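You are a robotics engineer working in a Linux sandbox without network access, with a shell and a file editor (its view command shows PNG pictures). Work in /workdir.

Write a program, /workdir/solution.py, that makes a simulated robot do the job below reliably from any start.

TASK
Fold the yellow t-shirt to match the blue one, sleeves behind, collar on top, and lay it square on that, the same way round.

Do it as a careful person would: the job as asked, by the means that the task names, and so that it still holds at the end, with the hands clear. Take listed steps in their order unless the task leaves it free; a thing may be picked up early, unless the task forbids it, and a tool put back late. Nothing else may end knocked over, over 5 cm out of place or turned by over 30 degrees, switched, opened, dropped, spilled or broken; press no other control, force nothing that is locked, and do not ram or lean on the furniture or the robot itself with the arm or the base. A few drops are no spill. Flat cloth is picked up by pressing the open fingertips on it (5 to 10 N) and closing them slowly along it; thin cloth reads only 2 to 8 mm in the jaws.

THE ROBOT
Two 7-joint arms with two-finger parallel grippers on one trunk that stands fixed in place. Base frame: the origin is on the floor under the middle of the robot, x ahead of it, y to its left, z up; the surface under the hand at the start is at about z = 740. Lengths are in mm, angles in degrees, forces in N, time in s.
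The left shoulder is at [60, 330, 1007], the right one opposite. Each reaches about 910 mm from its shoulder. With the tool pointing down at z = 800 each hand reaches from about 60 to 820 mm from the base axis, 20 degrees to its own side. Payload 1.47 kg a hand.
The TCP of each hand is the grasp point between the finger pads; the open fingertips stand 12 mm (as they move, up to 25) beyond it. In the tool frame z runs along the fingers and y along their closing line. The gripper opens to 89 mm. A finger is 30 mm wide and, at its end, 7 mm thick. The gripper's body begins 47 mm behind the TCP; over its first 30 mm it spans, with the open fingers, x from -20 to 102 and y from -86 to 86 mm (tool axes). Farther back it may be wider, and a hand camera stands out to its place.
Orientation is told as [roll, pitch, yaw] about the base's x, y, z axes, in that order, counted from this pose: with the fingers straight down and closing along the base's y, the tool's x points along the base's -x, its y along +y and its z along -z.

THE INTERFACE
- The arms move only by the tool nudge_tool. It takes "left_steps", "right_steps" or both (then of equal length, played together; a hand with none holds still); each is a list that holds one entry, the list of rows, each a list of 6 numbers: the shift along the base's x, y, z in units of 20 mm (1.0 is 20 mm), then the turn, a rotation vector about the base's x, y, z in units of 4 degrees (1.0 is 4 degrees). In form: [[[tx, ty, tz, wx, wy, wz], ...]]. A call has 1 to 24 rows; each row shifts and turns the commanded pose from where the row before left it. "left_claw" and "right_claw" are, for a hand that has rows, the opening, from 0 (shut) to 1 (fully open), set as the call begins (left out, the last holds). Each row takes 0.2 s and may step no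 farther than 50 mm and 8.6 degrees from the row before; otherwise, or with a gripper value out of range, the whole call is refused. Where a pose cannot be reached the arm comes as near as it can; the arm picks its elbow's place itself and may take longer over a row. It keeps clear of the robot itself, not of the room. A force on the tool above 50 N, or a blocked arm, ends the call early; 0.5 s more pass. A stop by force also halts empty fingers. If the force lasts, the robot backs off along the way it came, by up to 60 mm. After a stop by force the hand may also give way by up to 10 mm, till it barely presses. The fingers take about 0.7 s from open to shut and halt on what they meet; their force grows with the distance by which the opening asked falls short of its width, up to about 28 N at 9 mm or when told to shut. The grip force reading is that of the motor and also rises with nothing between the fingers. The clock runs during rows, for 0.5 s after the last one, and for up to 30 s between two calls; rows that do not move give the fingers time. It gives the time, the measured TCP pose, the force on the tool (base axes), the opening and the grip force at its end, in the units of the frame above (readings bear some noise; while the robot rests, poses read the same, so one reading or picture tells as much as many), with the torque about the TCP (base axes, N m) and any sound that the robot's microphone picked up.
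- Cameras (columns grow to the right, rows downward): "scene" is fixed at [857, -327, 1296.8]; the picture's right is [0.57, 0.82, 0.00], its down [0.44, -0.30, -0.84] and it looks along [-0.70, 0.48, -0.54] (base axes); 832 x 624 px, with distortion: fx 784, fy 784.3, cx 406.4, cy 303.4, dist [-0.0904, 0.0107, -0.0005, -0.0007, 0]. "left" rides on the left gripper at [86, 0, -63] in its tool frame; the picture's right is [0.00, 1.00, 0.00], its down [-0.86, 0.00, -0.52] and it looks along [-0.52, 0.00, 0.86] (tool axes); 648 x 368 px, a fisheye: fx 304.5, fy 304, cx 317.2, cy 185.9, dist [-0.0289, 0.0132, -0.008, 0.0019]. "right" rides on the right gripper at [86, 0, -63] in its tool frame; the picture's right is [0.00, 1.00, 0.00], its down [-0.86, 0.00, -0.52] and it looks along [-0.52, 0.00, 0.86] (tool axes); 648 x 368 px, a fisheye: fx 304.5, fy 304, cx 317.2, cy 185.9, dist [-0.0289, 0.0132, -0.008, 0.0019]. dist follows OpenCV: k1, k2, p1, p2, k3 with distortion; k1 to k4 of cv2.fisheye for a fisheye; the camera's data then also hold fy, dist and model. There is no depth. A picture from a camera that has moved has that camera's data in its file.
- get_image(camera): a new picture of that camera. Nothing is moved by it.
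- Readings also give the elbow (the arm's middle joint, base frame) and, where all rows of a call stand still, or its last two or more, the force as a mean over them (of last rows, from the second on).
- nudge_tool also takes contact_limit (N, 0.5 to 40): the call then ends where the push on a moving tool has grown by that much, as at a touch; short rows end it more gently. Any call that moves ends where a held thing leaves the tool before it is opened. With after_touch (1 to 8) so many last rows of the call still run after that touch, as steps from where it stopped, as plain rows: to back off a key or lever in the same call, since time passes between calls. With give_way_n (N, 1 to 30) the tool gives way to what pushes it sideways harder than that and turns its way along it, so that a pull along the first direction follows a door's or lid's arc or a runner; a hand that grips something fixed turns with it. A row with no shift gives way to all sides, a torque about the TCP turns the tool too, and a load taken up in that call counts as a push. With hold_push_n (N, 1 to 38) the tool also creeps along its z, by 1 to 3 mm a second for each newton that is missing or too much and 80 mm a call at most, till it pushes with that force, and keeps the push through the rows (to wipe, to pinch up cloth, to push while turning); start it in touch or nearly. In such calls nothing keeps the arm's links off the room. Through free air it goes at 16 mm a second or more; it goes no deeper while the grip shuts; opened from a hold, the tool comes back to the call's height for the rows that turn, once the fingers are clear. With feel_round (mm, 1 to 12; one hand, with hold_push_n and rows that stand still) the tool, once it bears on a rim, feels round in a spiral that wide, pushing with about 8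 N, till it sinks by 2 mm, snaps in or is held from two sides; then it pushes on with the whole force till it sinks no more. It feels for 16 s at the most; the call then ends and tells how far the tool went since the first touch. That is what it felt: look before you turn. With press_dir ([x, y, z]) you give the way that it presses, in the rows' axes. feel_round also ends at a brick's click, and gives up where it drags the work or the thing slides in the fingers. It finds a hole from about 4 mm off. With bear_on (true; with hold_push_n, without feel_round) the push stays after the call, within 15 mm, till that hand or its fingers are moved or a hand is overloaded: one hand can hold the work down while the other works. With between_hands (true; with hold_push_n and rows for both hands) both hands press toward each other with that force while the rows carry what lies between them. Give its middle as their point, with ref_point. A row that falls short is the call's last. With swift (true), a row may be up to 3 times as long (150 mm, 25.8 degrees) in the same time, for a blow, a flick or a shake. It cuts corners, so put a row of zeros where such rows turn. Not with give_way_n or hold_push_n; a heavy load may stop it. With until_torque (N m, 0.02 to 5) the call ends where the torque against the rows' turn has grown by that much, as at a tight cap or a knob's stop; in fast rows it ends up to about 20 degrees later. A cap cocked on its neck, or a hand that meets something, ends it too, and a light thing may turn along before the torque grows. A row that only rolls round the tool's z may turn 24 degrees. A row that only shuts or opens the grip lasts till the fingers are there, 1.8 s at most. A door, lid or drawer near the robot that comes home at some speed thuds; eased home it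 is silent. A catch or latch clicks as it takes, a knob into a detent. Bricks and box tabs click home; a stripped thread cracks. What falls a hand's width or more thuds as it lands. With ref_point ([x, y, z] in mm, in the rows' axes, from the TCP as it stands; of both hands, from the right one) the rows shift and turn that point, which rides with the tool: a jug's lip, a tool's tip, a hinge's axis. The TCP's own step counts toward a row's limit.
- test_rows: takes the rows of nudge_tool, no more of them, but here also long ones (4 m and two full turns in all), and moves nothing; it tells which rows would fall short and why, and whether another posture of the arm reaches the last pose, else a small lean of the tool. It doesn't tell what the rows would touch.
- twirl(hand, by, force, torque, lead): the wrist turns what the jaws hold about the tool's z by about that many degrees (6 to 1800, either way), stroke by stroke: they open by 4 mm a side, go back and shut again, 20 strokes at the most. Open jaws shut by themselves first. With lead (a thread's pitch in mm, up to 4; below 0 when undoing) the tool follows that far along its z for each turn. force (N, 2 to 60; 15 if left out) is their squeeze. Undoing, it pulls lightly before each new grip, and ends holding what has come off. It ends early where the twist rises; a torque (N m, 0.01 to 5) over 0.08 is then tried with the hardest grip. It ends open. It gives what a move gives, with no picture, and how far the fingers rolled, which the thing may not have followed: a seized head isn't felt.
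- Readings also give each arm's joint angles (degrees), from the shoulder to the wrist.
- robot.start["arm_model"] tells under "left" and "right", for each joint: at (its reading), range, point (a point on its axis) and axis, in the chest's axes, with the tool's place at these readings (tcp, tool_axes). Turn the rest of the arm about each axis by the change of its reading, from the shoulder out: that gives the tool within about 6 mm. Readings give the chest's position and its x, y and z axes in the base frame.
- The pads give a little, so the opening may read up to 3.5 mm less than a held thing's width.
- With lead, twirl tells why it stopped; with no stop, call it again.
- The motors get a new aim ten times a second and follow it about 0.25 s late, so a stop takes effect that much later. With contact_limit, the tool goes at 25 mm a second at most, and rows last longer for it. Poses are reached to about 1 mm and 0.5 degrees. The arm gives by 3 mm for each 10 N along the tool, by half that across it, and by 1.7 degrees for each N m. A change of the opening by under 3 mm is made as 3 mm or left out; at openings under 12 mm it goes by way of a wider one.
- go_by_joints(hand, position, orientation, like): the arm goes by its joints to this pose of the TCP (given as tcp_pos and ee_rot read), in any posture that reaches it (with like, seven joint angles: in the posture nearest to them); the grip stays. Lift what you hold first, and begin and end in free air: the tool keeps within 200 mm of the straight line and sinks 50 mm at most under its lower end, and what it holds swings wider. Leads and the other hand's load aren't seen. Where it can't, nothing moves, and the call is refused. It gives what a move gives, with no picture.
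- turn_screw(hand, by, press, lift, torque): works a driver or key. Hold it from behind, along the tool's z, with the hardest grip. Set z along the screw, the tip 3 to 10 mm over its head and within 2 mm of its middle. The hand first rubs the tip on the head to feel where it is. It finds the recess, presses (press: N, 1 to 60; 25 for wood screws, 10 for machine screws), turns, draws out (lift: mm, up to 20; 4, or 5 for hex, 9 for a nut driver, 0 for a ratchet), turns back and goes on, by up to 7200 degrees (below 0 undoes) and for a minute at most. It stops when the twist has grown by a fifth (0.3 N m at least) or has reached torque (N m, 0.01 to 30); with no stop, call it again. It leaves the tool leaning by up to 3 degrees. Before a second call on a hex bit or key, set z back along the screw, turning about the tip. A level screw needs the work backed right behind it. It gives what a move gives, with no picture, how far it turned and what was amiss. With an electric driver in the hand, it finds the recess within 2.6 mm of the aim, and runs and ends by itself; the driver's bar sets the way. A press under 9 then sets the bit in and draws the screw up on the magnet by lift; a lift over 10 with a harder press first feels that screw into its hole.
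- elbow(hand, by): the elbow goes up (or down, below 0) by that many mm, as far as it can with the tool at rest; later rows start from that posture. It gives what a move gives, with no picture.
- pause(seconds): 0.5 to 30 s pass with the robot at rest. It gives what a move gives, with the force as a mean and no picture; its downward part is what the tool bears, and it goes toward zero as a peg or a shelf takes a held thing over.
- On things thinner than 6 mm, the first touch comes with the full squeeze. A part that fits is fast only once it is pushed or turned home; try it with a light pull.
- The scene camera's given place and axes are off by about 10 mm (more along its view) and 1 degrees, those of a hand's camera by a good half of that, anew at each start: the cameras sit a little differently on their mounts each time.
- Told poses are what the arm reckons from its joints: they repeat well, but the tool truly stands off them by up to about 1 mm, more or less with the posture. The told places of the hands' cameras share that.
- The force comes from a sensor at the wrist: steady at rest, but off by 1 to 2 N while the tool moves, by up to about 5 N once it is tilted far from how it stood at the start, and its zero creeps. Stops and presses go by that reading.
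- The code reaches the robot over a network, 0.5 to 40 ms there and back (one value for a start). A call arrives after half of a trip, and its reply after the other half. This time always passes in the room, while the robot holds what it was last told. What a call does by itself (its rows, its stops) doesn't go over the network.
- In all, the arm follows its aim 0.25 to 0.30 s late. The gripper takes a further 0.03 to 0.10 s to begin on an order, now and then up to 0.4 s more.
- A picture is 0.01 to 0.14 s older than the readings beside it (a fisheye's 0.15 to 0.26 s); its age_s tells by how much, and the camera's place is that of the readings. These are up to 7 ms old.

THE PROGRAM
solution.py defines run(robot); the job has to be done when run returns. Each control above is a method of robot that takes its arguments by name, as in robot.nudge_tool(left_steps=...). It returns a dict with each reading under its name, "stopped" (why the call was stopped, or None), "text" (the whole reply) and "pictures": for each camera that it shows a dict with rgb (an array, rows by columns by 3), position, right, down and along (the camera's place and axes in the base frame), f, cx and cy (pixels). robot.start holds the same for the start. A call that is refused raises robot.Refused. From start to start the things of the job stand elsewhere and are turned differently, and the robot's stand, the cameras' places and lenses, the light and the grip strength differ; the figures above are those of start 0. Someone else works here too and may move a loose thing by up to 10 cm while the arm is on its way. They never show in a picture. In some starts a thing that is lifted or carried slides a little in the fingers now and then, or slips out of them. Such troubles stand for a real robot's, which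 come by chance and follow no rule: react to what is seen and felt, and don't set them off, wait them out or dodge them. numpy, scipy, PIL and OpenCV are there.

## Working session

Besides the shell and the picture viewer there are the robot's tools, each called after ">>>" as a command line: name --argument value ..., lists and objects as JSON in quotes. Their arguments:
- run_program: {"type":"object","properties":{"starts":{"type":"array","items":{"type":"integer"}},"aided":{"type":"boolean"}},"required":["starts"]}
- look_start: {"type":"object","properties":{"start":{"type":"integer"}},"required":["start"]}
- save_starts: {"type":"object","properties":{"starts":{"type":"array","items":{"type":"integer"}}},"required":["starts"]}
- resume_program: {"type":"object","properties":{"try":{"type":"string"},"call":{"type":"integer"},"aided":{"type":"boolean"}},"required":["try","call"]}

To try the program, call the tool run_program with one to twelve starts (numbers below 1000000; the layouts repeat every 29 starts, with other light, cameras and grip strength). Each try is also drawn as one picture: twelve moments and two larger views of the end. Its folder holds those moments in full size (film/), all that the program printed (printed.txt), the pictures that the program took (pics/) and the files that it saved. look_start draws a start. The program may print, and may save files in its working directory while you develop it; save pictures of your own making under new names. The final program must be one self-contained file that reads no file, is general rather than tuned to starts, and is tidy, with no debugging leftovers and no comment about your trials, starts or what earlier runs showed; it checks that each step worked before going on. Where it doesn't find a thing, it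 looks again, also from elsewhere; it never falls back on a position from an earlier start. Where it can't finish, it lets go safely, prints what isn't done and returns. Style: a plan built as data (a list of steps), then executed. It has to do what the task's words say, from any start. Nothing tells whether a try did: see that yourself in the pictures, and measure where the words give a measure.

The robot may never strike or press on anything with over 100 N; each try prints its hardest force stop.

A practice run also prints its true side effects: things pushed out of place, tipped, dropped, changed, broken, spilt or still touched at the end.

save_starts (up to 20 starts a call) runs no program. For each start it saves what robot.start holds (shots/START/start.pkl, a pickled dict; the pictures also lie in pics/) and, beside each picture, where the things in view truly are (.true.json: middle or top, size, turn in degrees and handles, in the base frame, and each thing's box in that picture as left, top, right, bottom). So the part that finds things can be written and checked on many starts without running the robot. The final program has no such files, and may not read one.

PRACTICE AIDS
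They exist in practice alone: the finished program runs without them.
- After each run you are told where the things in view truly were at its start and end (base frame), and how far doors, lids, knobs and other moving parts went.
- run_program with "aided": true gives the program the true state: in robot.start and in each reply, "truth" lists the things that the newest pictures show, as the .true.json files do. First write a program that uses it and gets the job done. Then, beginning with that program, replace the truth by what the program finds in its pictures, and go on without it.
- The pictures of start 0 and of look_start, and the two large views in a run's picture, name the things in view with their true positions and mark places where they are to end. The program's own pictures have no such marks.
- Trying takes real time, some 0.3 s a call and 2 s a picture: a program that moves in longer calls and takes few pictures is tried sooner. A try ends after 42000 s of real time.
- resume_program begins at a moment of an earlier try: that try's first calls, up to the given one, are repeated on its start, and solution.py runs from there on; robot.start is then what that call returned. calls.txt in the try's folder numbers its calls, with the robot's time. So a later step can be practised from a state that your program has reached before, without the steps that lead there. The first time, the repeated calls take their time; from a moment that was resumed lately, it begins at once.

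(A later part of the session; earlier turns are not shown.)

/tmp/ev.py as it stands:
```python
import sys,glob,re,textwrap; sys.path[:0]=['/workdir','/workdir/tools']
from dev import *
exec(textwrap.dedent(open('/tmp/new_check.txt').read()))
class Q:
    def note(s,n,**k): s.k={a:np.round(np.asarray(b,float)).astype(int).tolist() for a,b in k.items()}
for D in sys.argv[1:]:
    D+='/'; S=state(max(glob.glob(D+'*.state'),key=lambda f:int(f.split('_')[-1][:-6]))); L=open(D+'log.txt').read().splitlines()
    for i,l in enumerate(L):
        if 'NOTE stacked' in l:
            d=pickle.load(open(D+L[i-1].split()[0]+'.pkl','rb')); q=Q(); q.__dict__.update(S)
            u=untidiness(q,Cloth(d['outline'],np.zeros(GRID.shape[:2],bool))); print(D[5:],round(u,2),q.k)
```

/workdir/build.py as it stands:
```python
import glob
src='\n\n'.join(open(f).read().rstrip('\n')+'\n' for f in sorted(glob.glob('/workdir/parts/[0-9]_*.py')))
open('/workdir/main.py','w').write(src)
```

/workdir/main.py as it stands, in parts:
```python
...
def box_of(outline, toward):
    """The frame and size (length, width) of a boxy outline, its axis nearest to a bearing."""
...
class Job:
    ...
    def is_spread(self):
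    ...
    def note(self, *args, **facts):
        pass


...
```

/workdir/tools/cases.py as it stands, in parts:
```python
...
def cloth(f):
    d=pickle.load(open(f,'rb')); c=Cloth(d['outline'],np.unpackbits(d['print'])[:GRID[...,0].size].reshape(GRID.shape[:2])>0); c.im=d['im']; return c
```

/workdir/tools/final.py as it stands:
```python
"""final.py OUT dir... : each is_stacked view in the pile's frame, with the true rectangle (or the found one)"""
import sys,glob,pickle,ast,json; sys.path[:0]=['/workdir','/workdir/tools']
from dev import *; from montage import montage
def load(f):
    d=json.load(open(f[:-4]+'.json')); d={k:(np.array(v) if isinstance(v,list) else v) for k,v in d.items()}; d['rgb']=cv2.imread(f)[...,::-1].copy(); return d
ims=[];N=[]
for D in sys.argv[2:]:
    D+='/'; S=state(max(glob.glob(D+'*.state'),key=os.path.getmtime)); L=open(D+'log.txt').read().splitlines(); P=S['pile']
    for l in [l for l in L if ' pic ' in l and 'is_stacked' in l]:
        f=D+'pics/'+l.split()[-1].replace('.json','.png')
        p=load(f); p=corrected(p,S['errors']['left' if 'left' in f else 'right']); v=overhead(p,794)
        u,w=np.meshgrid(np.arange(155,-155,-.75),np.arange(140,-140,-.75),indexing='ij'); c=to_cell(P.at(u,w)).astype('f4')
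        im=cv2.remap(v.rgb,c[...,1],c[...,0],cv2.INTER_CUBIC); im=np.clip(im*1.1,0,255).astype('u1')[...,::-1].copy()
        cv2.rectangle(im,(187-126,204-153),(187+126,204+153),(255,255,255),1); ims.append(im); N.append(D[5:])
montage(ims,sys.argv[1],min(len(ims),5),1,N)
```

```bash
cd /workdir && sed -n 830,1230p solution.py; cat tools/mk.py
```

```text
    def grips(self):
        """The frame between the two hands, and their span."""
        poses = self.arms.poses()
        return between(*(poses[hand][:3] for hand in HANDS))

    def let_go(self):
        """Lay whatever hangs in the hands down on the free part of the table, and open them."""
        held = [hand for hand in self.arms.holding if self.arms.reading[hand + "_grip_width"] > 0.9]
        self.arms.holding = ()
        poses = self.arms.poses()
        z = max((poses[hand][2] for hand in held), default=TABLE)
        if z > TABLE + 120:
            with suppress(Mishap):
                self.arms.move([abreast(self.work.moved(along), 260, height, INWARD)
                                for along, height in [(60, z), (340, TABLE + 25)]])
        self.arms.holding = HANDS
        self.arms.release(0.5)

    # Spreading

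    def hang(self, station, headings, z):
        """Lift what both hands hold, turn it to a frame, and draw it taut; give the hands' span."""
        poses = self.arms.poses()
        frame, span = self.grips()
        count = int(abs(station.angle - frame.angle) // 30) + 1
        path = [{hand: raised(pose, 110) for hand, pose in poses.items()}]
        for part in np.arange(1, count + 1) / count:
            now = Frame(*(old + (new - old) * part for old, new in zip(frame, station)))
            turned = {hand: (poses[hand][3] - frame.angle) * (1 - part) + headings[hand] * part
                      for hand in HANDS}
            path.append(abreast(now, span, 850 + (z - 850) * part, turned))
        self.arms.move(path)
        self.arms.move([abreast(station, span + 260, z, headings)], step=10, contact_limit=3)
        return self.grips()[1] - 6

    def inside(self, corner):
        """Where to pinch a corner: farther in after empty pinches, or to clear the pile's edge."""
        depths = 17 + 9 * min(self.misses, 3) + np.arange(0, 30, 4)
        points = Frame(corner.place, corner.outward).at(-depths)
        return min(points, key=lambda point: 0 < self.gap_to_pile(point) < 38)

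    def out_of_reach(self, corners):
        """The hands that cannot get at their corner, each with the place to pinch it."""
        points = dict(zip(HANDS, map(self.inside, corners)))
        return {hand: point for hand, point in points.items()
                if reach(hand, point) > PINCH_REACH + 15}

    def corners_to_shake(self):
        """A corner for each hand: what hung lowest is free of folds, so go on from there."""
        cloth, pairs = self.cloth, []
        if self.flings % 6:
            lowest = cloth.farthest(self.free_edge)
            side = np.sign(Frame(cloth.middle, self.free_edge).local(lowest.place)[1])
            others = [cloth.farthest(self.free_edge + side * turn)
                      for turn in [-55] * (self.flings % 2) + [115, -115]]
            pairs = [(lowest, other) for other in others if norm(lowest.place - other.place) > 150]
        pairs = [sorted(two, key=lambda corner: -corner.place @ unit(80))
                 for two in pairs + [cloth.ends()]]
        return min(pairs, key=lambda two: len(self.out_of_reach(two)))

    def fetch(self, hand, point):
        """Have the other hand pinch a point and draw it to where this hand can reach it."""
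        helper = HANDS[hand == "left"]
        place = self.work.at(140, 110 * SIDE[hand])
        self.take({helper: point}, {helper: azimuth(helper, point)}, 0.45)
        self.arms.move([{helper: aim(spot, z, azimuth(helper, spot))}
                        for spot, z in [(point, 900), (place, 900), (place, TABLE + 25)]])
        self.arms.release(0.4)

    def fling(self, corners):
        """Take two corners, shake the shirt out and lay it down, face down if that can be told."""
        points = dict(zip(HANDS, map(self.inside, corners)))
        frame = between(*points.values())[0]
        way = 1 if (frame.local(self.cloth.middle)[0] > 50) != self.cloth.face_up else -1
        angle = np.clip(frame.angle, -55, 55)
        self.take(points, {hand: angle + INWARD[hand] for hand in HANDS}, 0.45)
        line = self.work.moved(215, 50)
        span = self.hang(line.moved(way * -120), INWARD, 1220)
        while self.gap_to_pile(line.at(-way * np.arange(100, 240, 20), -span / 2)) < 55:
            line = line.moved(0, 10)
        swing = [(160, 1160), (70, 950), (-150, 800)]
        self.arms.move([abreast(line.moved(way * x), span, z, INWARD, 30) for x, z in swing],
                       step=145, swift=True)
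        self.arms.move([abreast(line.moved(way * -200), span, TABLE + 20, INWARD, 15)])
        self.arms.release(0.4)
        self.free_edge, self.flings = line.angle + (0 if way > 0 else 180), self.flings + 1

    def take_hem(self, corners, turn, ends_ahead):
        """Pinch the hem's corners across their diagonals; give the headings to lay them with."""
        points = dict(zip(HANDS, map(self.inside, corners)))
        frame = between(*points.values())[0]
        ahead = frame.local(self.cloth.middle)[0] > 0
        first, last = {}, {}
        for hand, heading in splayed(135 if ahead else 45).items():
            twist = (90 if ahead else -90) * SIDE[hand] * (ahead != ends_ahead)
            swing = turn - frame.angle + twist
            first[hand] = easiest(hand, points[hand], frame.angle + heading + swing / 2) - swing / 2
            last[hand] = first[hand] - frame.angle + twist
        self.take(points, first, 0.4)
        return last

    def turn_hem(self, corners):
        """Lay the hem down lengthwise, where each hand can take the other's corner."""
        headings = self.take_hem(corners, 90, True)
        y = max(rectangle(self.pile, self.pile_size)[:, 1].max() + 75, -40)
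        nearest = max(self.near + 35, 325)
        farthest = max(x for x in range(500, 720, 10)
                       if x == 500 or reach("right", np.array([x, y])) < 790)
        room = min(farthest - nearest, HEM)
        end = Frame(np.array([nearest + room / 2, y]), 90)
        span = min(self.hang(end.moved(230, turn=-50), headings, 1170), room)
        self.arms.move([abreast(end.moved(along, turn=turn), span, z, headings) for along, turn, z
                        in [(190, -25, 1050), (110, 0, 880), (0, 0, TABLE + 16)]], step=40)
        self.arms.release(0.4)
        self.laid = [end.at(0, side * span / 2) for side in (-1, 1)]

    def lay_by_hem(self, corners):
        """Hang the shirt by its hem and lay it out, the collar first."""
        headings = self.take_hem(corners, self.work.angle, False)
        span = self.hang(self.work.moved(-35), headings, TABLE + LENGTH + 22)
        self.arms.move([abreast(self.work.moved(along), span, TABLE + height, headings)
                        for along, height in [(LENGTH - 62, 35), (LENGTH - 37, 10)]], step=40)
        self.arms.release(0.4)
        self.laid = [self.work.at(LENGTH - 10, side * HEM / 2) for side in (1, -1)]
        self.free_edge, self.flings = self.work.angle + 180, 1

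    def spread(self):
        """One move toward a shirt that lies flat and face down, its collar toward the robot."""
        cloth, laid, self.laid = self.cloth, self.laid, []
        self.find_pile()
        self.work = self.work_place()
        hem = [cloth.corner_near(place) for place in laid]
        if not hem or None in hem:
            hem = cloth.hem()
        hem = hem[::-1] if cloth.face_up else hem
        crossed = hem and abs(between(hem[0].place, hem[1].place)[0].angle) > 115
        hem = hem[::-1] if crossed else hem
        if hem and self.lays < 4 and not self.out_of_reach(hem):
            self.lays += 1
            return self.turn_hem(hem) if crossed else self.lay_by_hem(hem)
        corners, self.lays = self.corners_to_shake(), 0
        for hand, point in self.out_of_reach(corners).items():
            return self.fetch(hand, point)
        return self.fling(corners)

    def is_spread(self):
        cloth = self.cloth
        frame, misses = cloth.as_spread()
        sleeves = [cloth.widths(frame, range(70, 180, 10), side).max() for side in (1, -1)]
        lengths = cloth.lengths(frame, (-120, 0, 120))
        self.shirt = frame
        return (not cloth.face_up and np.abs(misses[IS_COLLAR | IS_SIDE]).max() < 19
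                and min(sleeves) > 176 and (np.abs(lengths - LENGTH) < [23, 16, 23]).all()
                and norm(frame.origin - self.work.origin) < 60
                and abs(wrap(frame.angle - self.work.angle)) < 15)

    # Folding

    def half_widths(self, alongs):
        """How far the folded sides are to lie from the middle line."""
        return self.pile_size[1] / 2 - np.interp(alongs, FLAP_GRIPS, TUCK)

    def fold_over(self, ways, headings, height, pitch=0, trail=0):
        """Pinch an edge and carry it over in a low arc; the fingers end trailing by an angle."""
        self.laid, self.flings, self.lays = [], 0, 0
        self.take({hand: start for hand, (start, _) in ways.items()}, headings, 0.36, pitch)
        poses = self.arms.poses()
        path = [{} for _ in ARC]
        for hand, (start, end) in ways.items():
            pose, travel = poses[hand], end - start
            way, outward = bearing(travel), azimuth(hand, end)
            mirrored = np.clip(pose[3] + 2 * wrap(way + 90 - pose[3], 180),
                               outward - 130, outward + 130)
            for aims, (part, rise) in zip(path, ARC):
                heading = pose[3] + (mirrored - pose[3]) * part
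                lean = unit(heading) * pitch - unit(way) * trail * part
                aims[hand] = aim(pose[:2] + travel * part, TABLE + height + rise * norm(travel),
                                 heading, lean, (20, 25, 12))
        self.arms.move(path, step=30)
        self.arms.release(0.3)

    def flap_way(self, side, along, fold, shift=0):
        """Where to pinch a side's edge, and where to lay that for a fold so far from the middle."""
        edge = self.cloth.widths(self.shirt, [along], side)[0] - 13 - 6 * min(self.misses, 3)
        return (self.shirt.at(along, side * edge),
                self.shirt.at(along + shift, side * (2 * (fold + TAKEN_UP) - edge)))

    def fold_flap(self, ways):
        self.fold_over(ways, dict.fromkeys(ways, self.shirt.angle), 20, trail=35)

    def sleeve_place(self, side):
        """How far from the collar end a sleeve stands out."""
        alongs = np.arange(40, 260, 5)
        widths = self.cloth.widths(self.shirt, alongs, side)
        return np.average(alongs, weights=np.maximum(widths - widths.max() + 25, 0))

    def fold_side(self, side):
        """Fold a sleeve and the hem corner behind it over the back: at once, or else in turn."""
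        folds = self.half_widths(FLAP_GRIPS)
        sleeve, corner = (self.flap_way(side, *place) for place in zip(FLAP_GRIPS, folds))

        def stretch(hands, crossing=0):
            farthest = max(reach(hand, place) for hand, way in zip(hands, (sleeve, corner))
                           for place in way)
            return farthest + crossing * (SIDE[hands[1]] != side)

        pairs = [hands for hands in permutations(HANDS) if stretch(hands, 50) < PINCH_REACH - 15]
        if pairs:
            hands = min(pairs, key=lambda hands: stretch(hands, 20))
            return self.fold_flap(dict(zip(hands, (sleeve, corner))))
        hand = min(HANDS, key=lambda hand: stretch([hand] * 2))
        before = self.sleeve_place(side)
        self.fold_flap({hand: corner})
        self.survey(self.shirt.at(LENGTH / 2))
        # The corner has drawn the sleeve after it, so the sleeve is laid back toward the collar.
        drawn = np.clip(self.sleeve_place(side) - before + 10, 10, 50)
        self.fold_flap({hand: self.flap_way(side, 105 + drawn, folds[0] - 8, -drawn)})

    def is_folded(self, sides):
        """Whether just these sides are folded in, straight and to the right width."""
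        shape, weights = SHIRT.copy(), np.where(IS_COLLAR | IS_SIDE, 1.0, 0.08)
        judged = IS_COLLAR | IS_SIDE
        for side in sides:
            shape[:, 1] = side * np.minimum(side * shape[:, 1], self.half_widths(shape[:, 0]))
            judged = judged | (IS_SLEEVE & (side * shape[:, 1] > 0))
        frame = Frame(self.cloth.middle - unit(self.shirt.angle) * 0.52 * LENGTH, self.shirt.angle)
        frame, misses = self.cloth.fitted(frame, shape, weights)
        length = self.cloth.extent(frame.origin, frame.angle)
        if np.abs(misses[judged]).max() > 20 or abs(length - LENGTH) > 25:
            return False
        self.shirt = frame
        return True

    def first_fold(self):
        """From the collar end to where the hem is folded up."""
        return self.pile_size[0] + OVERSIZE - REFOLD

    def fold_hem(self):
        """Take the hem, through body and flaps, and fold it up past the collar."""
        frame, ways = self.shirt, {}
        depth = 11 + 6 * min(self.misses, 3)
        middle = np.mean([side * self.cloth.widths(frame, [LENGTH - 40], side) for side in (1, -1)])
        landing = 2 * (self.first_fold() + TAKEN_UP) - (LENGTH + 4 - depth)
        for hand, side in SIDE.items():
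            across = middle + side * 52
            ways[hand] = (frame.at(self.cloth.lengths(frame, [across])[0] - depth, across),
                          frame.at(landing, side * 52))
        headings = {hand: frame.angle + turn for hand, turn in splayed(75).items()}
        self.fold_over(ways, headings, 25, pitch=35)

    def is_packet(self):
        """Whether the shirt lies folded in half, square, and with its fold where it belongs."""
        box, size = box_of(self.cloth.outline, self.shirt.angle)
        frame = Frame(box.at(box.local(self.shirt.origin)[0]), box.angle)
        folds = self.cloth.lengths(frame, (-55, 0, 55))
        widths = np.array([self.cloth.widths(frame, range(40, 170, 40), side) for side in (1, -1)])
        self.fold = frame.moved(np.median(folds))
        return (self.gap_to_pile(box.origin) > 0 and np.abs(folds - self.first_fold()).max() < 20
                and abs(wrap(box.angle - self.shirt.angle)) < 10
                and np.abs(widths - self.half_widths(0)).max() < 22)

    # Stacking

    def lift_packet(self, length):
        """Pinch the packet just inside its fold and lift it till it hangs free."""
        grip = self.fold.moved(-17 - 4 * min(self.misses, 2))
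        self.take({hand: grip.at(0, side * 65) for hand, side in SIDE.items()},
                  {hand: grip.angle + INWARD[hand] for hand in HANDS}, 0.38, 35)
        thin = [hand for hand in HANDS if self.arms.reading[hand + "_grip_width"] < 5]
        if thin:
            self.arms.pinch_more(thin, 0.38)
        span = self.grips()[1] + 1
        rising = [(-15, 78), (-60, 168), (-95, 250), (-80, length + 82)]
        self.arms.move([abreast(grip.moved(along), span, TABLE + height, INWARD, 35)
                        for along, height in rising], step=35)

    def lay_on_pile(self, length):
        """Set the hanging collar down at the pile's far end and draw the packet over the pile."""
        span = self.grips()[1]

        def over(along, height, trail=0):
            return abreast(self.pile.moved(along), span, PILE_TOP + height, INWARD, 35, trail)

        # Where the hands cannot get over the pile's far end, the collar is swung out to it.
        far = max(along for along in range(0, TOUCHDOWN + 1, 3) if along == 0 or max(
            reach(hand, wish) for hand, wish in over(along, 0).items()) < HIGH_REACH)
        swing = 0.75 * (TOUCHDOWN - far)
        self.arms.move([over(far - 2 * swing, length + rise) for rise in (42, 19)], settle=9)
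        self.arms.move([over(far - swing, length + 19), over(far, length + 4),
                        over(far - 30 + 0.55 * swing, length - 42 - 0.25 * swing)],
                       step=75, swift=True)
        end = 35 - length / 2
        self.arms.move([over(end + 103, 128), over(end + 42, 75, 10), over(end, 28, 25)], step=25)
        self.stacks += 1
        self.arms.release(0.3, np.r_[-37 * unit(self.pile.angle), 3])

    def stack(self):
        """Lift the packet by its fold and turn it over onto the pile."""
        if not self.find_pile():
            raise Mishap("the blue shirt is not to be seen")
        length = self.shirt.local(self.fold.origin)[0] + REFOLD + 5
        self.lift_packet(length)
        self.lay_on_pile(length)

    def outline_faults(self, cloth):
        """How far the outline of the shirt on the pile is from square and flush."""
        local, size = self.pile.local(cloth.outline), self.pile_size + OVERSIZE
        edges = np.array([local.max(0), -local.min(0)]) - size / 2
        alongs = np.linspace(local[:, 0].min() + 28, local[:, 0].max() - 55, 30)
        sides = np.array([cloth.widths(self.pile, alongs, side) for side in (1, -1)])
        return {"edges": np.abs(edges).max(),
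                "size": np.abs(np.r_[edges.sum(0), np.median(sides.sum(0)) - size[1]]).max(),
                "jutting": np.max(sides - np.linspace(sides[:, 0], sides[:, -1], len(alongs)).T),
                "taper": np.ptp(sides.sum(0)),
                "slant": abs(np.degrees(np.polyfit(alongs, (sides[0] - sides[1]) / 2, 1)[0]))}

    def surface_faults(self, cloth, picture):
        """How far the collar is off the middle, how creased the top is, and how much blue shows."""
        along, across = self.pile.local(cloth.outline).T
        top = self.pile.moved(along.max(), (across.min() + across.max()) / 2)
        view = overhead(picture, STACK_TOP)
        plain = ndimage.binary_erosion(self.mask_of([picture], STACK_TOP, 0, is_yellow), disc(14))
        plain &= cloth.mask & (top.local(GRID)[..., 0] < -75)
        blue = self.mask_of([picture], PILE_TOP - 6, 0, is_blue) & (cloth.depths > -60)
        return {"collar": abs(collar_offset(dark_lines(view, 4.5) * (cloth.depths > 6), top)),
                "creases": 100 * np.sort(dark_lines(view, 7.5) * plain, axis=None)[-60],
                "bare blue": np.max(-cloth.depths * ndimage.binary_opening(blue, disc(12)))}

    def is_stacked(self):
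        """Whether the shirt lies on the pile face up, the same way round, and neatly."""
        pictures = self.look_down(self.pile.origin, 1060)
        cloth = self.cloth_in(pictures, STACK_TOP, 0)
        if (cloth is None or not cloth.face_up
                or self.pile.local(to_place(ndimage.center_of_mass(cloth.print)))[0] > 0):
            return False
        faults = {**self.outline_faults(cloth), **self.surface_faults(cloth, *pictures)}
        leeway = min(0.94 + 0.06 * self.stacks, 1.3)
        untidy = [name for name, limit in NEAT.items() if faults[name] > leeway * limit]
        if untidy:
            print("not neat enough: " + ", ".join(untidy))
        return not untidy


# ---------------------------------------------------------------- the plan

Step = namedtuple("Step", "name action check")
PLAN = [
    Step("spread the shirt face down", Job.spread, Job.is_spread),
    Step("fold one side in", partial(Job.fold_side, side=1), partial(Job.is_folded, sides=[1])),
    Step("fold the other side in", partial(Job.fold_side, side=-1),
         partial(Job.is_folded, sides=[1, -1])),
    Step("fold the hem up", Job.fold_hem, Job.is_packet),
    Step("lay the shirt on the pile", Job.stack, Job.is_stacked),
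]
MOST_MOVES = 72


def attempt(job, stage):
    """Try one step of the plan and look; give the number of steps that then stand done."""
    step = PLAN[stage]
    try:
        step.action(job)
    except (Mishap, job.robot.Refused) as trouble:
        print(f"{step.name}: {trouble}")
        job.let_go()
    job.survey(job.work.at(LENGTH / 2))
    for done in range(stage + 1, max(stage - 1, 0), -1):
        if PLAN[done - 1].check(job):
            return done
    return 0


def get_bearings(job):
    """Look round, from other places if need be."""
    for shift in (0, 80, -80):
        try:
            return job.look_round(shift)
        except Mishap as trouble:
            print(f"look round: {trouble}")
    raise Mishap("the things of the job were not found")


def run(robot):
    job, stage = Job(robot), 0
    try:
        get_bearings(job)
        for _ in range(MOST_MOVES):
            stage = attempt(job, stage)
            if stage == len(PLAN):
                print("The yellow shirt lies folded on the blue one.")
                return
    except (Mishap, robot.Refused) as trouble:
        print(f"Giving up: {trouble}")
        job.arms.stay(HANDS, 3, claw=1)
    print("Not done: " + "; ".join(step.name for step in PLAN[stage:]))
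"""mk.py dev [moves] -> one-file solution.py with logging;  mk.py final -> tidy solution.py"""
import sys, re, subprocess
subprocess.run(['python3','/workdir/build.py'])
src=open('/workdir/main.py').read()
if sys.argv[1]=='final':
    src=src.replace('\n    def note(self, *args, **facts):\n        pass\n','')
    src=''.join(l for l in src.splitlines(True) if 'self.note(' not in l)
else:
    dev=open('/workdir/dev.py').read().split('from main import *\n')[1].split('def variant')[0]
    dev=dev.replace("f.filename.endswith('main.py')","f.filename.endswith('solution.py') and f.name not in('call','cloth_in')")
    dev=''.join(l for l in dev.splitlines(True) if 'def load' not in l and "'/workdir/runs/'" not in l)
    src+='\nimport sys, os, time, pickle, traceback\n'+dev+f'''
def run(robot):
    j=Dev(robot); j.p.extra=('stack/lift_packet/move','stack/lay_on_pile/move')
    get_bearings(j); j.say('table',j.near,j.arms.wall,j.left,'pile',np.round(j.pile.origin),round(j.pile.angle),j.pile_size,'work',j.work)
    stage=0
    for k in range({int(sys.argv[2])}):
        stacks=j.stacks; new=attempt(j,stage); j.say('STAGE',stage,'->',new); print(stage,'->',new,end='; ')
        stage=new; j.save(f's{{stage}}_{{k}}')
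        if j.stacks>stacks:
            j.photograph({{'left':pitched(j.pile.at(-60,210),900,j.pile.angle-75,70)}})
            if {'True' if len(sys.argv)<4 else 'stage==5'}: break
            j.arms.rest()
'''
open('/workdir/solution.py','w').write(src)
```

```bash
cd /workdir && grep -n "size" parts/3_job.py | sed -n 1,40p; grep -n "def is_spread" -A4 parts/3_job.py; grep -n "def is_packet" -A14 parts/3_job.py
```

```text
19:NEAT = {"edges": 19, "size": 19, "jutting": 11.5, "taper": 30, "slant": 6.5, "collar": 19,
78:        self.pile, self.pile_size = Frame(blue.mean(0), 0), None
139:            pile, size = box_of(outline, bearing(place - to_place(ndimage.center_of_mass(apple))))
140:            if self.pile_size is None:
141:                self.pile_size = size
142:            if np.abs(size - self.pile_size).max() < 12:
148:        return norm(np.maximum(np.abs(self.pile.local(places)) - self.pile_size / 2, 0)).min()
285:        y = max(rectangle(self.pile, self.pile_size)[:, 1].max() + 75, -40)
342:        return self.pile_size[1] / 2 - np.interp(alongs, FLAP_GRIPS, TUCK)
419:        return self.pile_size[0] + OVERSIZE - REFOLD
436:        box, size = box_of(self.cloth.outline, self.shirt.angle)
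440:        self.note("packet", frame=box, size=size, local=self.shirt.local(box.origin), fold=folds, widths=widths, hem=[100 - self.cloth.extent(frame.at(100, a), frame.angle + 180) for a in (-60, 0, 60)])
491:        local, size = self.pile.local(cloth.outline), self.pile_size + OVERSIZE
492:        edges = np.array([local.max(0), -local.min(0)]) - size / 2
495:        self.note("edges", edges=edges, size=edges.sum(0), median=np.median(sides.sum(0)) - size[1])
497:                "size": np.abs(np.r_[edges.sum(0), np.median(sides.sum(0)) - size[1]]).max(),
326:    def is_spread(self):
327-        cloth = self.cloth
328-        frame, misses = cloth.as_spread()
329-        sleeves = [cloth.widths(frame, range(70, 180, 10), side).max() for side in (1, -1)]
330-        lengths = cloth.lengths(frame, (-120, 0, 120))
434:    def is_packet(self):
435-        """Whether the shirt lies folded in half, square, and with its fold where it belongs."""
436-        box, size = box_of(self.cloth.outline, self.shirt.angle)
437-        frame = Frame(box.at(box.local(self.shirt.origin)[0]), box.angle)
438-        folds = self.cloth.lengths(frame, (-55, 0, 55))
439-        widths = np.array([self.cloth.widths(frame, range(40, 170, 40), side) for side in (1, -1)])
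440-        self.note("packet", frame=box, size=size, local=self.shirt.local(box.origin), fold=folds, widths=widths, hem=[100 - self.cloth.extent(frame.at(100, a), frame.angle + 180) for a in (-60, 0, 60)])
441-        self.fold = frame.moved(np.median(folds))
442-        return (self.gap_to_pile(box.origin) > 0 and np.abs(folds - self.first_fold()).max() < 20
443-                and abs(wrap(box.angle - self.shirt.angle)) < 10
444-                and np.abs(widths - self.half_widths(0)).max() < 22)
445-
446-    # Stacking
447-
448-    def lift_packet(self, length):
```

```bash
cd /workdir && python3 - <<'E'
p='parts/3_job.py'
s=open(p).read()
s=s.replace("        box, size = box_of(self.cloth.outline, self.shirt.angle)\n","        box = box_of(self.cloth.outline, self.shirt.angle)[0]\n")
s=s.replace('self.note("packet", frame=box, size=size, ','self.note("packet", frame=box, ')
s=s.replace("    def is_spread(self):\n","    def is_spread(self):\n        \"\"\"Whether the shirt lies flat and face down at the work place, its sleeves out.\"\"\"\n")
open(p,'w').write(s)
E
python3 tools/mk.py final && awk 'length>100' solution.py; python3 -m pyflakes solution.py 2>/dev/null; timeout 500 python3 tools/t1.py 0 | tail -5; cp solution.py exp/solution_048.py; cp main.py exp/main_048.py; grep -n "note\|pickle\|open(" solution.py
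```

```text
0 table 283 pile [ 549. -239.] -26 work Frame(origin=array([338., 120.]), angle=0) 17
not neat enough: size, creases
False
35
```

>>> run_program --starts '[263,264,265,268,270,272,275,278,279,282,285,288]'

```text
start 263: the program ran to its end; ended at 431 s after 200 calls; force stops 0; side effects: none; picture: runs/048_start263/film.png
truly, at the start (base frame, mm): yellow t-shirt middle [601.0, 139.0, 766.0], its own corners (two of the hem, then the upper outer ends) [[617.0, 128.0, 741.0], [598.0, 192.0, 741.0], [585.0, 232.0, 745.0], [647.0, 52.0, 741.0]], the middle of its top edge [629.0, 250.0, 741.0], 24% lying open; folded blue t-shirt middle [584.0, -102.0, 771.0], turned -90.0 degrees; folded green t-shirt middle [594.0, -100.0, 750.0], turned -93.0 degrees
truly, at the end (base frame, mm): yellow t-shirt middle [564.0, -101.0, 797.0], its own corners (two of the hem, then the upper outer ends) [[640.0, -46.0, 786.0], [639.0, -135.0, 785.0], [583.0, -158.0, 799.0], [616.0, -130.0, 802.0]], the middle of its top edge [686.0, -113.0, 783.0], 29% lying open
The yellow shirt lies folded on the blue one.

start 264: the program ran to its end; ended at 413 s after 194 calls; force stops 0; side effects: none; picture: runs/048_start264/film.png
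truly, at the start (base frame, mm): yellow t-shirt middle [586.0, -35.0, 766.0], its own corners (two of the hem, then the upper outer ends) [[604.0, -40.0, 741.0], [564.0, 14.0, 741.0], [539.0, 47.0, 745.0], [659.0, -101.0, 741.0]], the middle of its top edge [573.0, 79.0, 741.0], 24% lying open; folded blue t-shirt middle [533.0, -388.0, 771.0], turned -100.0 degrees; folded green t-shirt middle [543.0, -390.0, 750.0], turned -103.0 degrees
truly, at the end (base frame, mm): yellow t-shirt middle [523.0, -391.0, 797.0], its own corners (two of the hem, then the upper outer ends) [[599.0, -355.0, 794.0], [580.0, -439.0, 786.0], [563.0, -442.0, 791.0], [581.0, -427.0, 799.0]], the middle of its top edge [643.0, -432.0, 780.0], 29% lying open; folded blue t-shirt middle [533.0, -388.0, 771.0], turned -100.0 degrees; folded green t-shirt middle [543.0, -390.0, 750.0], turned -103.0 degrees
The yellow shirt lies folded on the blue one.

start 265: the program ran to its end; ended at 961 s after 445 calls; force stops 0; side effects: none; picture: runs/048_start265/film.png
truly, at the start (base frame, mm): yellow t-shirt middle [552.0, 237.0, 766.0], its own corners (two of the hem, then the upper outer ends) [[569.0, 228.0, 741.0], [543.0, 290.0, 741.0], [526.0, 328.0, 745.0], [608.0, 156.0, 741.0]], the middle of its top edge [566.0, 351.0, 741.0], 24% lying open; folded blue t-shirt middle [570.0, 16.0, 771.0], turned -118.0 degrees; folded green t-shirt middle [579.0, 19.0, 750.0], turned -121.0 degrees
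truly, at the end (base frame, mm): yellow t-shirt middle [579.0, 20.0, 795.0], its own corners (two of the hem, then the upper outer ends) [[673.0, 68.0, 783.0], [591.0, -55.0, 794.0], [631.0, 7.0, 789.0], [652.0, 54.0, 791.0]], the middle of its top edge [683.0, -30.0, 766.0], 31% lying open
not neat enough: size, jutting, taper
The yellow shirt lies folded on the blue one.

start 268: the program ran to its end; ended at 436 s after 202 calls; force stops 0; side effects: none; picture: runs/048_start268/film.png
truly, at the start (base frame, mm): yellow t-shirt middle [622.0, 155.0, 766.0], its own corners (two of the hem, then the upper outer ends) [[640.0, 150.0, 741.0], [601.0, 204.0, 741.0], [575.0, 237.0, 745.0], [695.0, 89.0, 741.0]], the middle of its top edge [609.0, 269.0, 741.0], 24% lying open; folded blue t-shirt middle [589.0, -148.0, 771.0], turned -60.0 degrees; folded green t-shirt middle [595.0, -143.0, 750.0], turned -62.0 degrees
truly, at the end (base frame, mm): yellow t-shirt middle [580.0, -145.0, 799.0], its own corners (two of the hem, then the upper outer ends) [[621.0, -70.0, 783.0], [649.0, -165.0, 784.0], [632.0, -165.0, 802.0], [604.0, -93.0, 803.0]], the middle of its top edge [683.0, -74.0, 778.0], 28% lying open
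fold the hem up: the right hand has no hold of the cloth
The yellow shirt lies folded on the blue one.

start 270: the program ran to its end; ended at 408 s after 188 calls; force stops 0; side effects: none; picture: runs/048_start270/film.png
truly, at the start (base frame, mm): yellow t-shirt middle [498.0, 78.0, 766.0], its own corners (two of the hem, then the upper outer ends) [[517.0, 75.0, 741.0], [472.0, 124.0, 741.0], [443.0, 155.0, 745.0], [578.0, 20.0, 741.0]], the middle of its top edge [474.0, 190.0, 741.0], 24% lying open; folded blue t-shirt middle [465.0, -253.0, 771.0], turned -98.0 degrees; folded green t-shirt middle [474.0, -257.0, 750.0], turned -100.0 degrees
truly, at the end (base frame, mm): yellow t-shirt middle [451.0, -255.0, 797.0], its own corners (two of the hem, then the upper outer ends) [[541.0, -211.0, 787.0], [522.0, -305.0, 786.0], [516.0, -267.0, 796.0], [463.0, -248.0, 800.0]], the middle of its top edge [566.0, -280.0, 783.0], 29% lying open; folded blue t-shirt middle [465.0, -253.0, 771.0], turned -98.0 degrees; folded green t-shirt middle [474.0, -257.0, 750.0], turned -100.0 degrees
The yellow shirt lies folded on the blue one.

start 272: the program ran to its end; ended at 438 s after 201 calls; force stops 0; side effects: none; picture: runs/048_start272/film.png
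truly, at the start (base frame, mm): yellow t-shirt middle [487.0, 11.0, 766.0], its own corners (two of the hem, then the upper outer ends) [[504.0, 2.0, 741.0], [480.0, 64.0, 741.0], [464.0, 103.0, 745.0], [540.0, -72.0, 741.0]], the middle of its top edge [506.0, 125.0, 741.0], 24% lying open; folded blue t-shirt middle [463.0, -257.0, 771.0], turned -110.0 degrees; folded green t-shirt middle [473.0, -254.0, 750.0], turned -113.0 degrees
truly, at the end (base frame, mm): yellow t-shirt middle [451.0, -249.0, 797.0], its own corners (two of the hem, then the upper outer ends) [[553.0, -199.0, 785.0], [495.0, -310.0, 792.0], [476.0, -330.0, 795.0], [494.0, -276.0, 787.0]], the middle of its top edge [567.0, -291.0, 784.0], 30% lying open; folded blue t-shirt middle [463.0, -257.0, 771.0], turned -110.0 degrees; folded green t-shirt middle [473.0, -254.0, 750.0], turned -113.0 degrees
The yellow shirt lies folded on the blue one.

start 275: the program ran to its end; ended at 766 s after 346 calls; force stops 0; side effects: none; picture: runs/048_start275/film.png
truly, at the start (base frame, mm): yellow t-shirt middle [469.0, 110.0, 766.0], its own corners (two of the hem, then the upper outer ends) [[488.0, 111.0, 741.0], [434.0, 150.0, 741.0], [399.0, 174.0, 745.0], [559.0, 70.0, 741.0]], the middle of its top edge [422.0, 215.0, 741.0], 24% lying open; folded blue t-shirt middle [471.0, -257.0, 771.0], turned -90.0 degrees; folded green t-shirt middle [481.0, -254.0, 750.0], turned -93.0 degrees
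truly, at the end (base frame, mm): yellow t-shirt middle [461.0, -249.0, 798.0], its own corners (two of the hem, then the upper outer ends) [[524.0, -181.0, 783.0], [528.0, -297.0, 783.0], [512.0, -237.0, 792.0], [487.0, -201.0, 810.0]], the middle of its top edge [584.0, -242.0, 783.0], 29% lying open; folded blue t-shirt middle [471.0, -257.0, 771.0], turned -90.0 degrees; folded green t-shirt middle [481.0, -254.0, 750.0], turned -93.0 degrees
not neat enough: collar
The yellow shirt lies folded on the blue one.

start 278: the program ran to its end; ended at 441 s after 207 calls; force stops 0; side effects: none; picture: runs/048_start278/film.png
truly, at the start (base frame, mm): yellow t-shirt middle [377.0, 361.0, 766.0], its own corners (two of the hem, then the upper outer ends) [[393.0, 352.0, 741.0], [368.0, 414.0, 741.0], [351.0, 453.0, 745.0], [432.0, 279.0, 741.0]], the middle of its top edge [392.0, 475.0, 741.0], 24% lying open; folded blue t-shirt middle [461.0, 21.0, 771.0], turned -73.0 degrees; folded green t-shirt middle [470.0, 32.0, 750.0], turned -75.0 degrees
truly, at the end (base frame, mm): yellow t-shirt middle [442.0, 18.0, 796.0], its own corners (two of the hem, then the upper outer ends) [[492.0, 103.0, 786.0], [510.0, -16.0, 791.0], [499.0, 8.0, 797.0], [462.0, 70.0, 797.0]], the middle of its top edge [556.0, 75.0, 783.0], 30% lying open
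The yellow shirt lies folded on the blue one.

start 279: the program ran to its end; ended at 773 s after 363 calls; force stops 0; side effects: none; picture: runs/048_start279/film.png
truly, at the start (base frame, mm): yellow t-shirt middle [478.0, -27.0, 766.0], its own corners (two of the hem, then the upper outer ends) [[497.0, -29.0, 741.0], [450.0, 19.0, 741.0], [420.0, 48.0, 745.0], [560.0, -82.0, 741.0]], the middle of its top edge [449.0, 85.0, 741.0], 24% lying open; folded blue t-shirt middle [619.0, -328.0, 771.0], turned -116.0 degrees; folded green t-shirt middle [628.0, -324.0, 750.0], turned -118.0 degrees
truly, at the end (base frame, mm): yellow t-shirt middle [604.0, -317.0, 798.0], its own corners (two of the hem, then the upper outer ends) [[703.0, -322.0, 792.0], [617.0, -408.0, 785.0], [658.0, -336.0, 795.0], [650.0, -360.0, 810.0]], the middle of its top edge [709.0, -372.0, 783.0], 29% lying open; folded blue t-shirt middle [619.0, -329.0, 771.0], turned -117.0 degrees; folded green t-shirt middle [628.0, -325.0, 750.0], turned -119.0 degrees
not neat enough: edges, creases
The yellow shirt lies folded on the blue one.

start 282: the program ran to its end; ended at 407 s after 188 calls; force stops 0; side effects: none; picture: runs/048_start282/film.png
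truly, at the start (base frame, mm): yellow t-shirt middle [507.0, 125.0, 766.0], its own corners (two of the hem, then the upper outer ends) [[524.0, 118.0, 741.0], [494.0, 177.0, 741.0], [475.0, 215.0, 745.0], [568.0, 48.0, 741.0]], the middle of its top edge [514.0, 240.0, 741.0], 24% lying open; folded blue t-shirt middle [488.0, -273.0, 771.0], turned -96.0 degrees; folded green t-shirt middle [498.0, -276.0, 750.0], turned -99.0 degrees
truly, at the end (base frame, mm): yellow t-shirt middle [463.0, -273.0, 796.0], its own corners (two of the hem, then the upper outer ends) [[561.0, -238.0, 788.0], [537.0, -325.0, 791.0], [494.0, -331.0, 791.0], [497.0, -299.0, 797.0]], the middle of its top edge [575.0, -299.0, 783.0], 27% lying open; folded blue t-shirt middle [488.0, -273.0, 771.0], turned -96.0 degrees; folded green t-shirt middle [498.0, -276.0, 750.0], turned -99.0 degrees
The yellow shirt lies folded on the blue one.

start 285: the program ran to its end; ended at 439 s after 206 calls; force stops 0; side effects: none; picture: runs/048_start285/film.png
truly, at the start (base frame, mm): yellow t-shirt middle [489.0, -6.0, 766.0], its own corners (two of the hem, then the upper outer ends) [[507.0, -12.0, 741.0], [470.0, 43.0, 741.0], [446.0, 78.0, 745.0], [559.0, -76.0, 741.0]], the middle of its top edge [482.0, 108.0, 741.0], 24% lying open; folded blue t-shirt middle [546.0, -421.0, 771.0], turned -100.0 degrees; folded green t-shirt middle [556.0, -424.0, 750.0], turned -102.0 degrees
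truly, at the end (base frame, mm): yellow t-shirt middle [521.0, -420.0, 795.0], its own corners (two of the hem, then the upper outer ends) [[610.0, -371.0, 787.0], [582.0, -482.0, 790.0], [558.0, -424.0, 787.0], [549.0, -397.0, 795.0]], the middle of its top edge [639.0, -457.0, 783.0], 30% lying open; folded blue t-shirt middle [546.0, -421.0, 771.0], turned -100.0 degrees; folded green t-shirt middle [556.0, -424.0, 750.0], turned -102.0 degrees
The yellow shirt lies folded on the blue one.

start 288: the program ran to its end; ended at 401 s after 191 calls; force stops 0; side effects: none; picture: runs/048_start288/film.png
truly, at the start (base frame, mm): yellow t-shirt middle [533.0, -47.0, 766.0], its own corners (two of the hem, then the upper outer ends) [[549.0, -56.0, 741.0], [524.0, 6.0, 741.0], [508.0, 45.0, 745.0], [587.0, -129.0, 741.0]], the middle of its top edge [550.0, 67.0, 741.0], 24% lying open; folded blue t-shirt middle [489.0, -380.0, 771.0], turned -80.0 degrees; folded green t-shirt middle [500.0, -368.0, 750.0], turned -83.0 degrees
truly, at the end (base frame, mm): yellow t-shirt middle [477.0, -380.0, 796.0], its own corners (two of the hem, then the upper outer ends) [[546.0, -316.0, 786.0], [555.0, -411.0, 785.0], [548.0, -379.0, 793.0], [524.0, -319.0, 800.0]], the middle of its top edge [589.0, -358.0, 783.0], 29% lying open; folded blue t-shirt middle [489.0, -380.0, 771.0], turned -80.0 degrees; folded green t-shirt middle [500.0, -368.0, 750.0], turned -83.0 degrees
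The yellow shirt lies folded on the blue one.
```

```bash
cd /workdir && cat tools/replay.py | head -60; cat tools/final2.py; cat tools/ev.py; nproc
```

```text
"""replay.py dir : re-run main.py's logic on a final-format run's pictures -> log.txt, seen*.pkl, states"""
import sys,glob; sys.path[:0]=['/workdir','/workdir/tools']
from fake import *; from dev import *
class Replay(Fake):
    def __init__(s,n):
        super().__init__(n%29); s.files=sorted(glob.glob('pics/*t.png'),key=lambda f:int(f[5:].split('_')[0]))[2:]
    def get_image(s,camera):
        if not s.files: raise SystemExit
        f=s.files.pop(0); d={k:(np.array(v) if isinstance(v,list) else v) for k,v in json.load(open(f[:-4]+'.json')).items()}; d['rgb']=cv2.imread(f)[...,::-1].copy()
        R=Rot.from_euler('xyz',s.st[camera+'_ee_rot'],degrees=True).as_matrix()@np.diag([-1.,1,-1]); off=norm(np.array(s.st[camera+'_tcp_pos'])+R@[86,0,-63]-d['position'])
        if camera not in f or off>45: print('DESYNC',os.getcwd(),f,camera,round(off))
        return {'pictures':{camera:d}}
os.chdir(sys.argv[1]); open('log.txt','w'); j=Dev(Replay(start_no()))
get_bearings(j); j.say('table',j.near,j.arms.wall,j.left,'pile',np.round(j.pile.origin),round(j.pile.angle),j.pile_size,'work',j.work); stage=0; S=''
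try:
  for k in range(MOST_MOVES):
    new=attempt(j,stage); j.say('STAGE',stage,'->',new); stage=new; j.save(f's{stage}_{k}'); S+=str(stage)
    if stage==len(PLAN): break
finally: print(sys.argv[1],S)
"""final2.py OUT dir... : like final.py, from the seen pickles"""
import sys,glob,re; sys.path[:0]=['/workdir','/workdir/tools']
from dev import *; from montage import montage
ims=[];N=[]
for D in sys.argv[2:]:
    D+='/'; S=state(max(glob.glob(D+'*.state'),key=lambda f:int(f.split('_')[-1][:-6]))); L=open(D+'log.txt').read().splitlines(); P=S['pile']
    for i,l in enumerate(L):
        if 'NOTE stacked' in l:
            d=pickle.load(open(D+[x for x in L[:i] if x.startswith('   seen')][-1].split()[0]+'.pkl','rb'))
            u,w=np.meshgrid(np.arange(155,-155,-1),np.arange(140,-140,-1),indexing='ij'); c=to_cell(P.at(u,w)).astype('f4')
            im=cv2.remap(d['im'],c[...,1],c[...,0],cv2.INTER_CUBIC)[...,::-1].copy()
            cv2.rectangle(im,(140-94,152-114),(140+94,152+114),(255,255,255),1); ims.append(im); N.append(D[5:])
montage(ims,sys.argv[1],min(len(ims),6),1,N)
"""ev.py dirs : untidiness of the last look-down picture"""
import sys,glob,re,json; sys.path[:0]=['/workdir','/workdir/tools']
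from dev import *
class Q(Job):
    def __init__(s): pass
    def note(s,n,**k): s.k=' '.join(f'{a}={np.round(np.asarray(b,float),1).tolist()}' for a,b in k.items())
for D in sys.argv[1:]:
    D+='/'; S=state(max(glob.glob(D+'*.state'),key=lambda f:int(f.split('_')[-1][:-6]))); q=Q(); q.__dict__.update(S)
    fs=sorted(glob.glob(D+'pics/*t.png'),key=lambda f:int(f.split('/')[-1].split('_')[0])); f=fs[-2 if 'class Dev' in open(D+'solution.py').read() else -1]
    d={k:(np.array(v) if isinstance(v,list) else v) for k,v in json.load(open(f[:-4]+'.json')).items()}; d['rgb']=cv2.imread(f)[...,::-1].copy(); d['hand']='left' if 'left' in f else 'right'
    p=corrected(d,q.errors[d['hand']]); q.look_down=lambda *a:[p]; q.k=''; q.stacks=1
    ok=q.is_stacked(); print(D[5:],ok,q.k)
2
```

View /workdir/runs/048_start265/film.png

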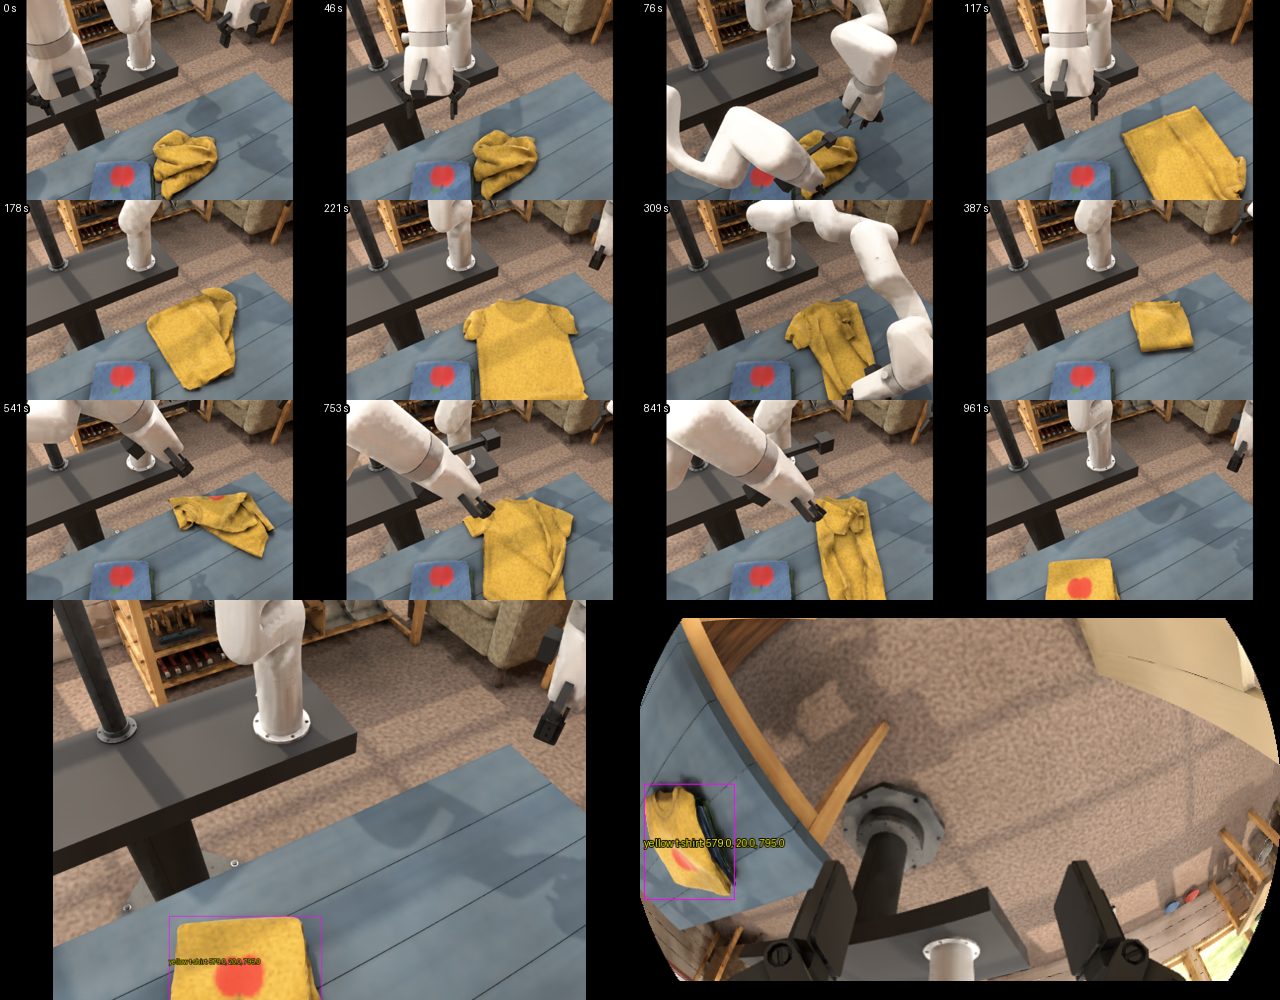

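```bash
cd /workdir && ls -d runs/048_* | OMP_NUM_THREADS=1 xargs -P2 -n1 python3 tools/replay.py 2>&1 | tail -40
```

```text
runs/048_start263 0012345
runs/048_start264 0012345
runs/048_start268 00123345
not neat enough: size, jutting, taper
runs/048_start265 001234000012345
runs/048_start270 0012345
runs/048_start272 0012345
not neat enough: collar
runs/048_start275 00123400012345
runs/048_start278 0012345
runs/048_start282 0012345
not neat enough: edges, creases
runs/048_start279 00123400012345
runs/048_start285 0012345
runs/048_start288 0012345
```

```bash
cd /workdir && python3 tools/final2.py /tmp/f.png runs/048_* ; python3 tools/ev.py runs/048_*; for d in runs/048_*; do echo $d $(grep "NOTE edges" $d/log.txt | tail -1); done
```

```text
048_start263/ True edges=5.2 size=8.0 jutting=5.9 taper=28.0 slant=0.6 collar=10.0 creases=5.4 bare blue=0.0
048_start264/ True edges=9.4 size=14.6 jutting=2.7 taper=15.0 slant=3.4 collar=16.0 creases=5.0 bare blue=0.0
048_start265/ True edges=14.4 size=8.7 jutting=6.0 taper=12.0 slant=1.4 collar=4.0 creases=4.6 bare blue=0.0
048_start268/ True edges=10.2 size=15.9 jutting=2.4 taper=23.0 slant=1.0 collar=10.0 creases=7.4 bare blue=0.0
048_start270/ True edges=6.4 size=7.3 jutting=2.9 taper=17.0 slant=2.9 collar=4.0 creases=5.0 bare blue=0.0
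048_start272/ True edges=10.1 size=6.5 jutting=4.1 taper=21.0 slant=1.2 collar=2.0 creases=4.3 bare blue=0.0
048_start275/ True edges=6.5 size=4.4 jutting=3.1 taper=6.0 slant=2.1 collar=4.0 creases=4.8 bare blue=0.0
048_start278/ True edges=6.4 size=5.4 jutting=6.8 taper=13.0 slant=2.3 collar=18.0 creases=6.3 bare blue=0.0
048_start279/ True edges=10.1 size=7.2 jutting=5.6 taper=18.0 slant=0.5 collar=10.0 creases=5.8 bare blue=0.0
048_start282/ True edges=17.3 size=14.6 jutting=7.0 taper=23.0 slant=4.2 collar=8.0 creases=7.4 bare blue=0.0
048_start285/ True edges=13.5 size=15.3 jutting=11.3 taper=17.0 slant=4.6 collar=12.0 creases=4.7 bare blue=0.0
048_start288/ True edges=3.3 size=8.4 jutting=4.3 taper=15.0 slant=0.7 collar=2.0 creases=4.6 bare blue=0.0
runs/048_start263 NOTE edges edges=[[-3, 4], [5, 0]] size=[2, 4] median=-8
runs/048_start264 NOTE edges edges=[[1, -9], [-1, 9]] size=[0, -1] median=-15
runs/048_start265 NOTE edges edges=[[6, 9], [-14, -2]] size=[-9, 7] median=1
runs/048_start268 NOTE edges edges=[[4, 4], [-8, -10]] size=[-4, -6] median=-16
runs/048_start270 NOTE edges edges=[[-6, -3], [0, 6]] size=[-6, 3] median=-7
runs/048_start272 NOTE edges edges=[[-1, 10], [3, -4]] size=[1, 6] median=-6
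runs/048_start275 NOTE edges edges=[[3, 6], [-6, -5]] size=[-3, 1] median=-4
runs/048_start278 NOTE edges edges=[[0, 6], [5, -5]] size=[4, 2] median=-5
runs/048_start279 NOTE edges edges=[[-10, 7], [3, -1]] size=[-7, 6] median=0
runs/048_start282 NOTE edges edges=[[-17, -6], [13, 6]] size=[-5, 0] median=-15
runs/048_start285 NOTE edges edges=[[-7, 2], [9, 14]] size=[2, 15] median=0
runs/048_start288 NOTE edges edges=[[-3, 1], [-1, 1]] size=[-4, 2] median=-8
```

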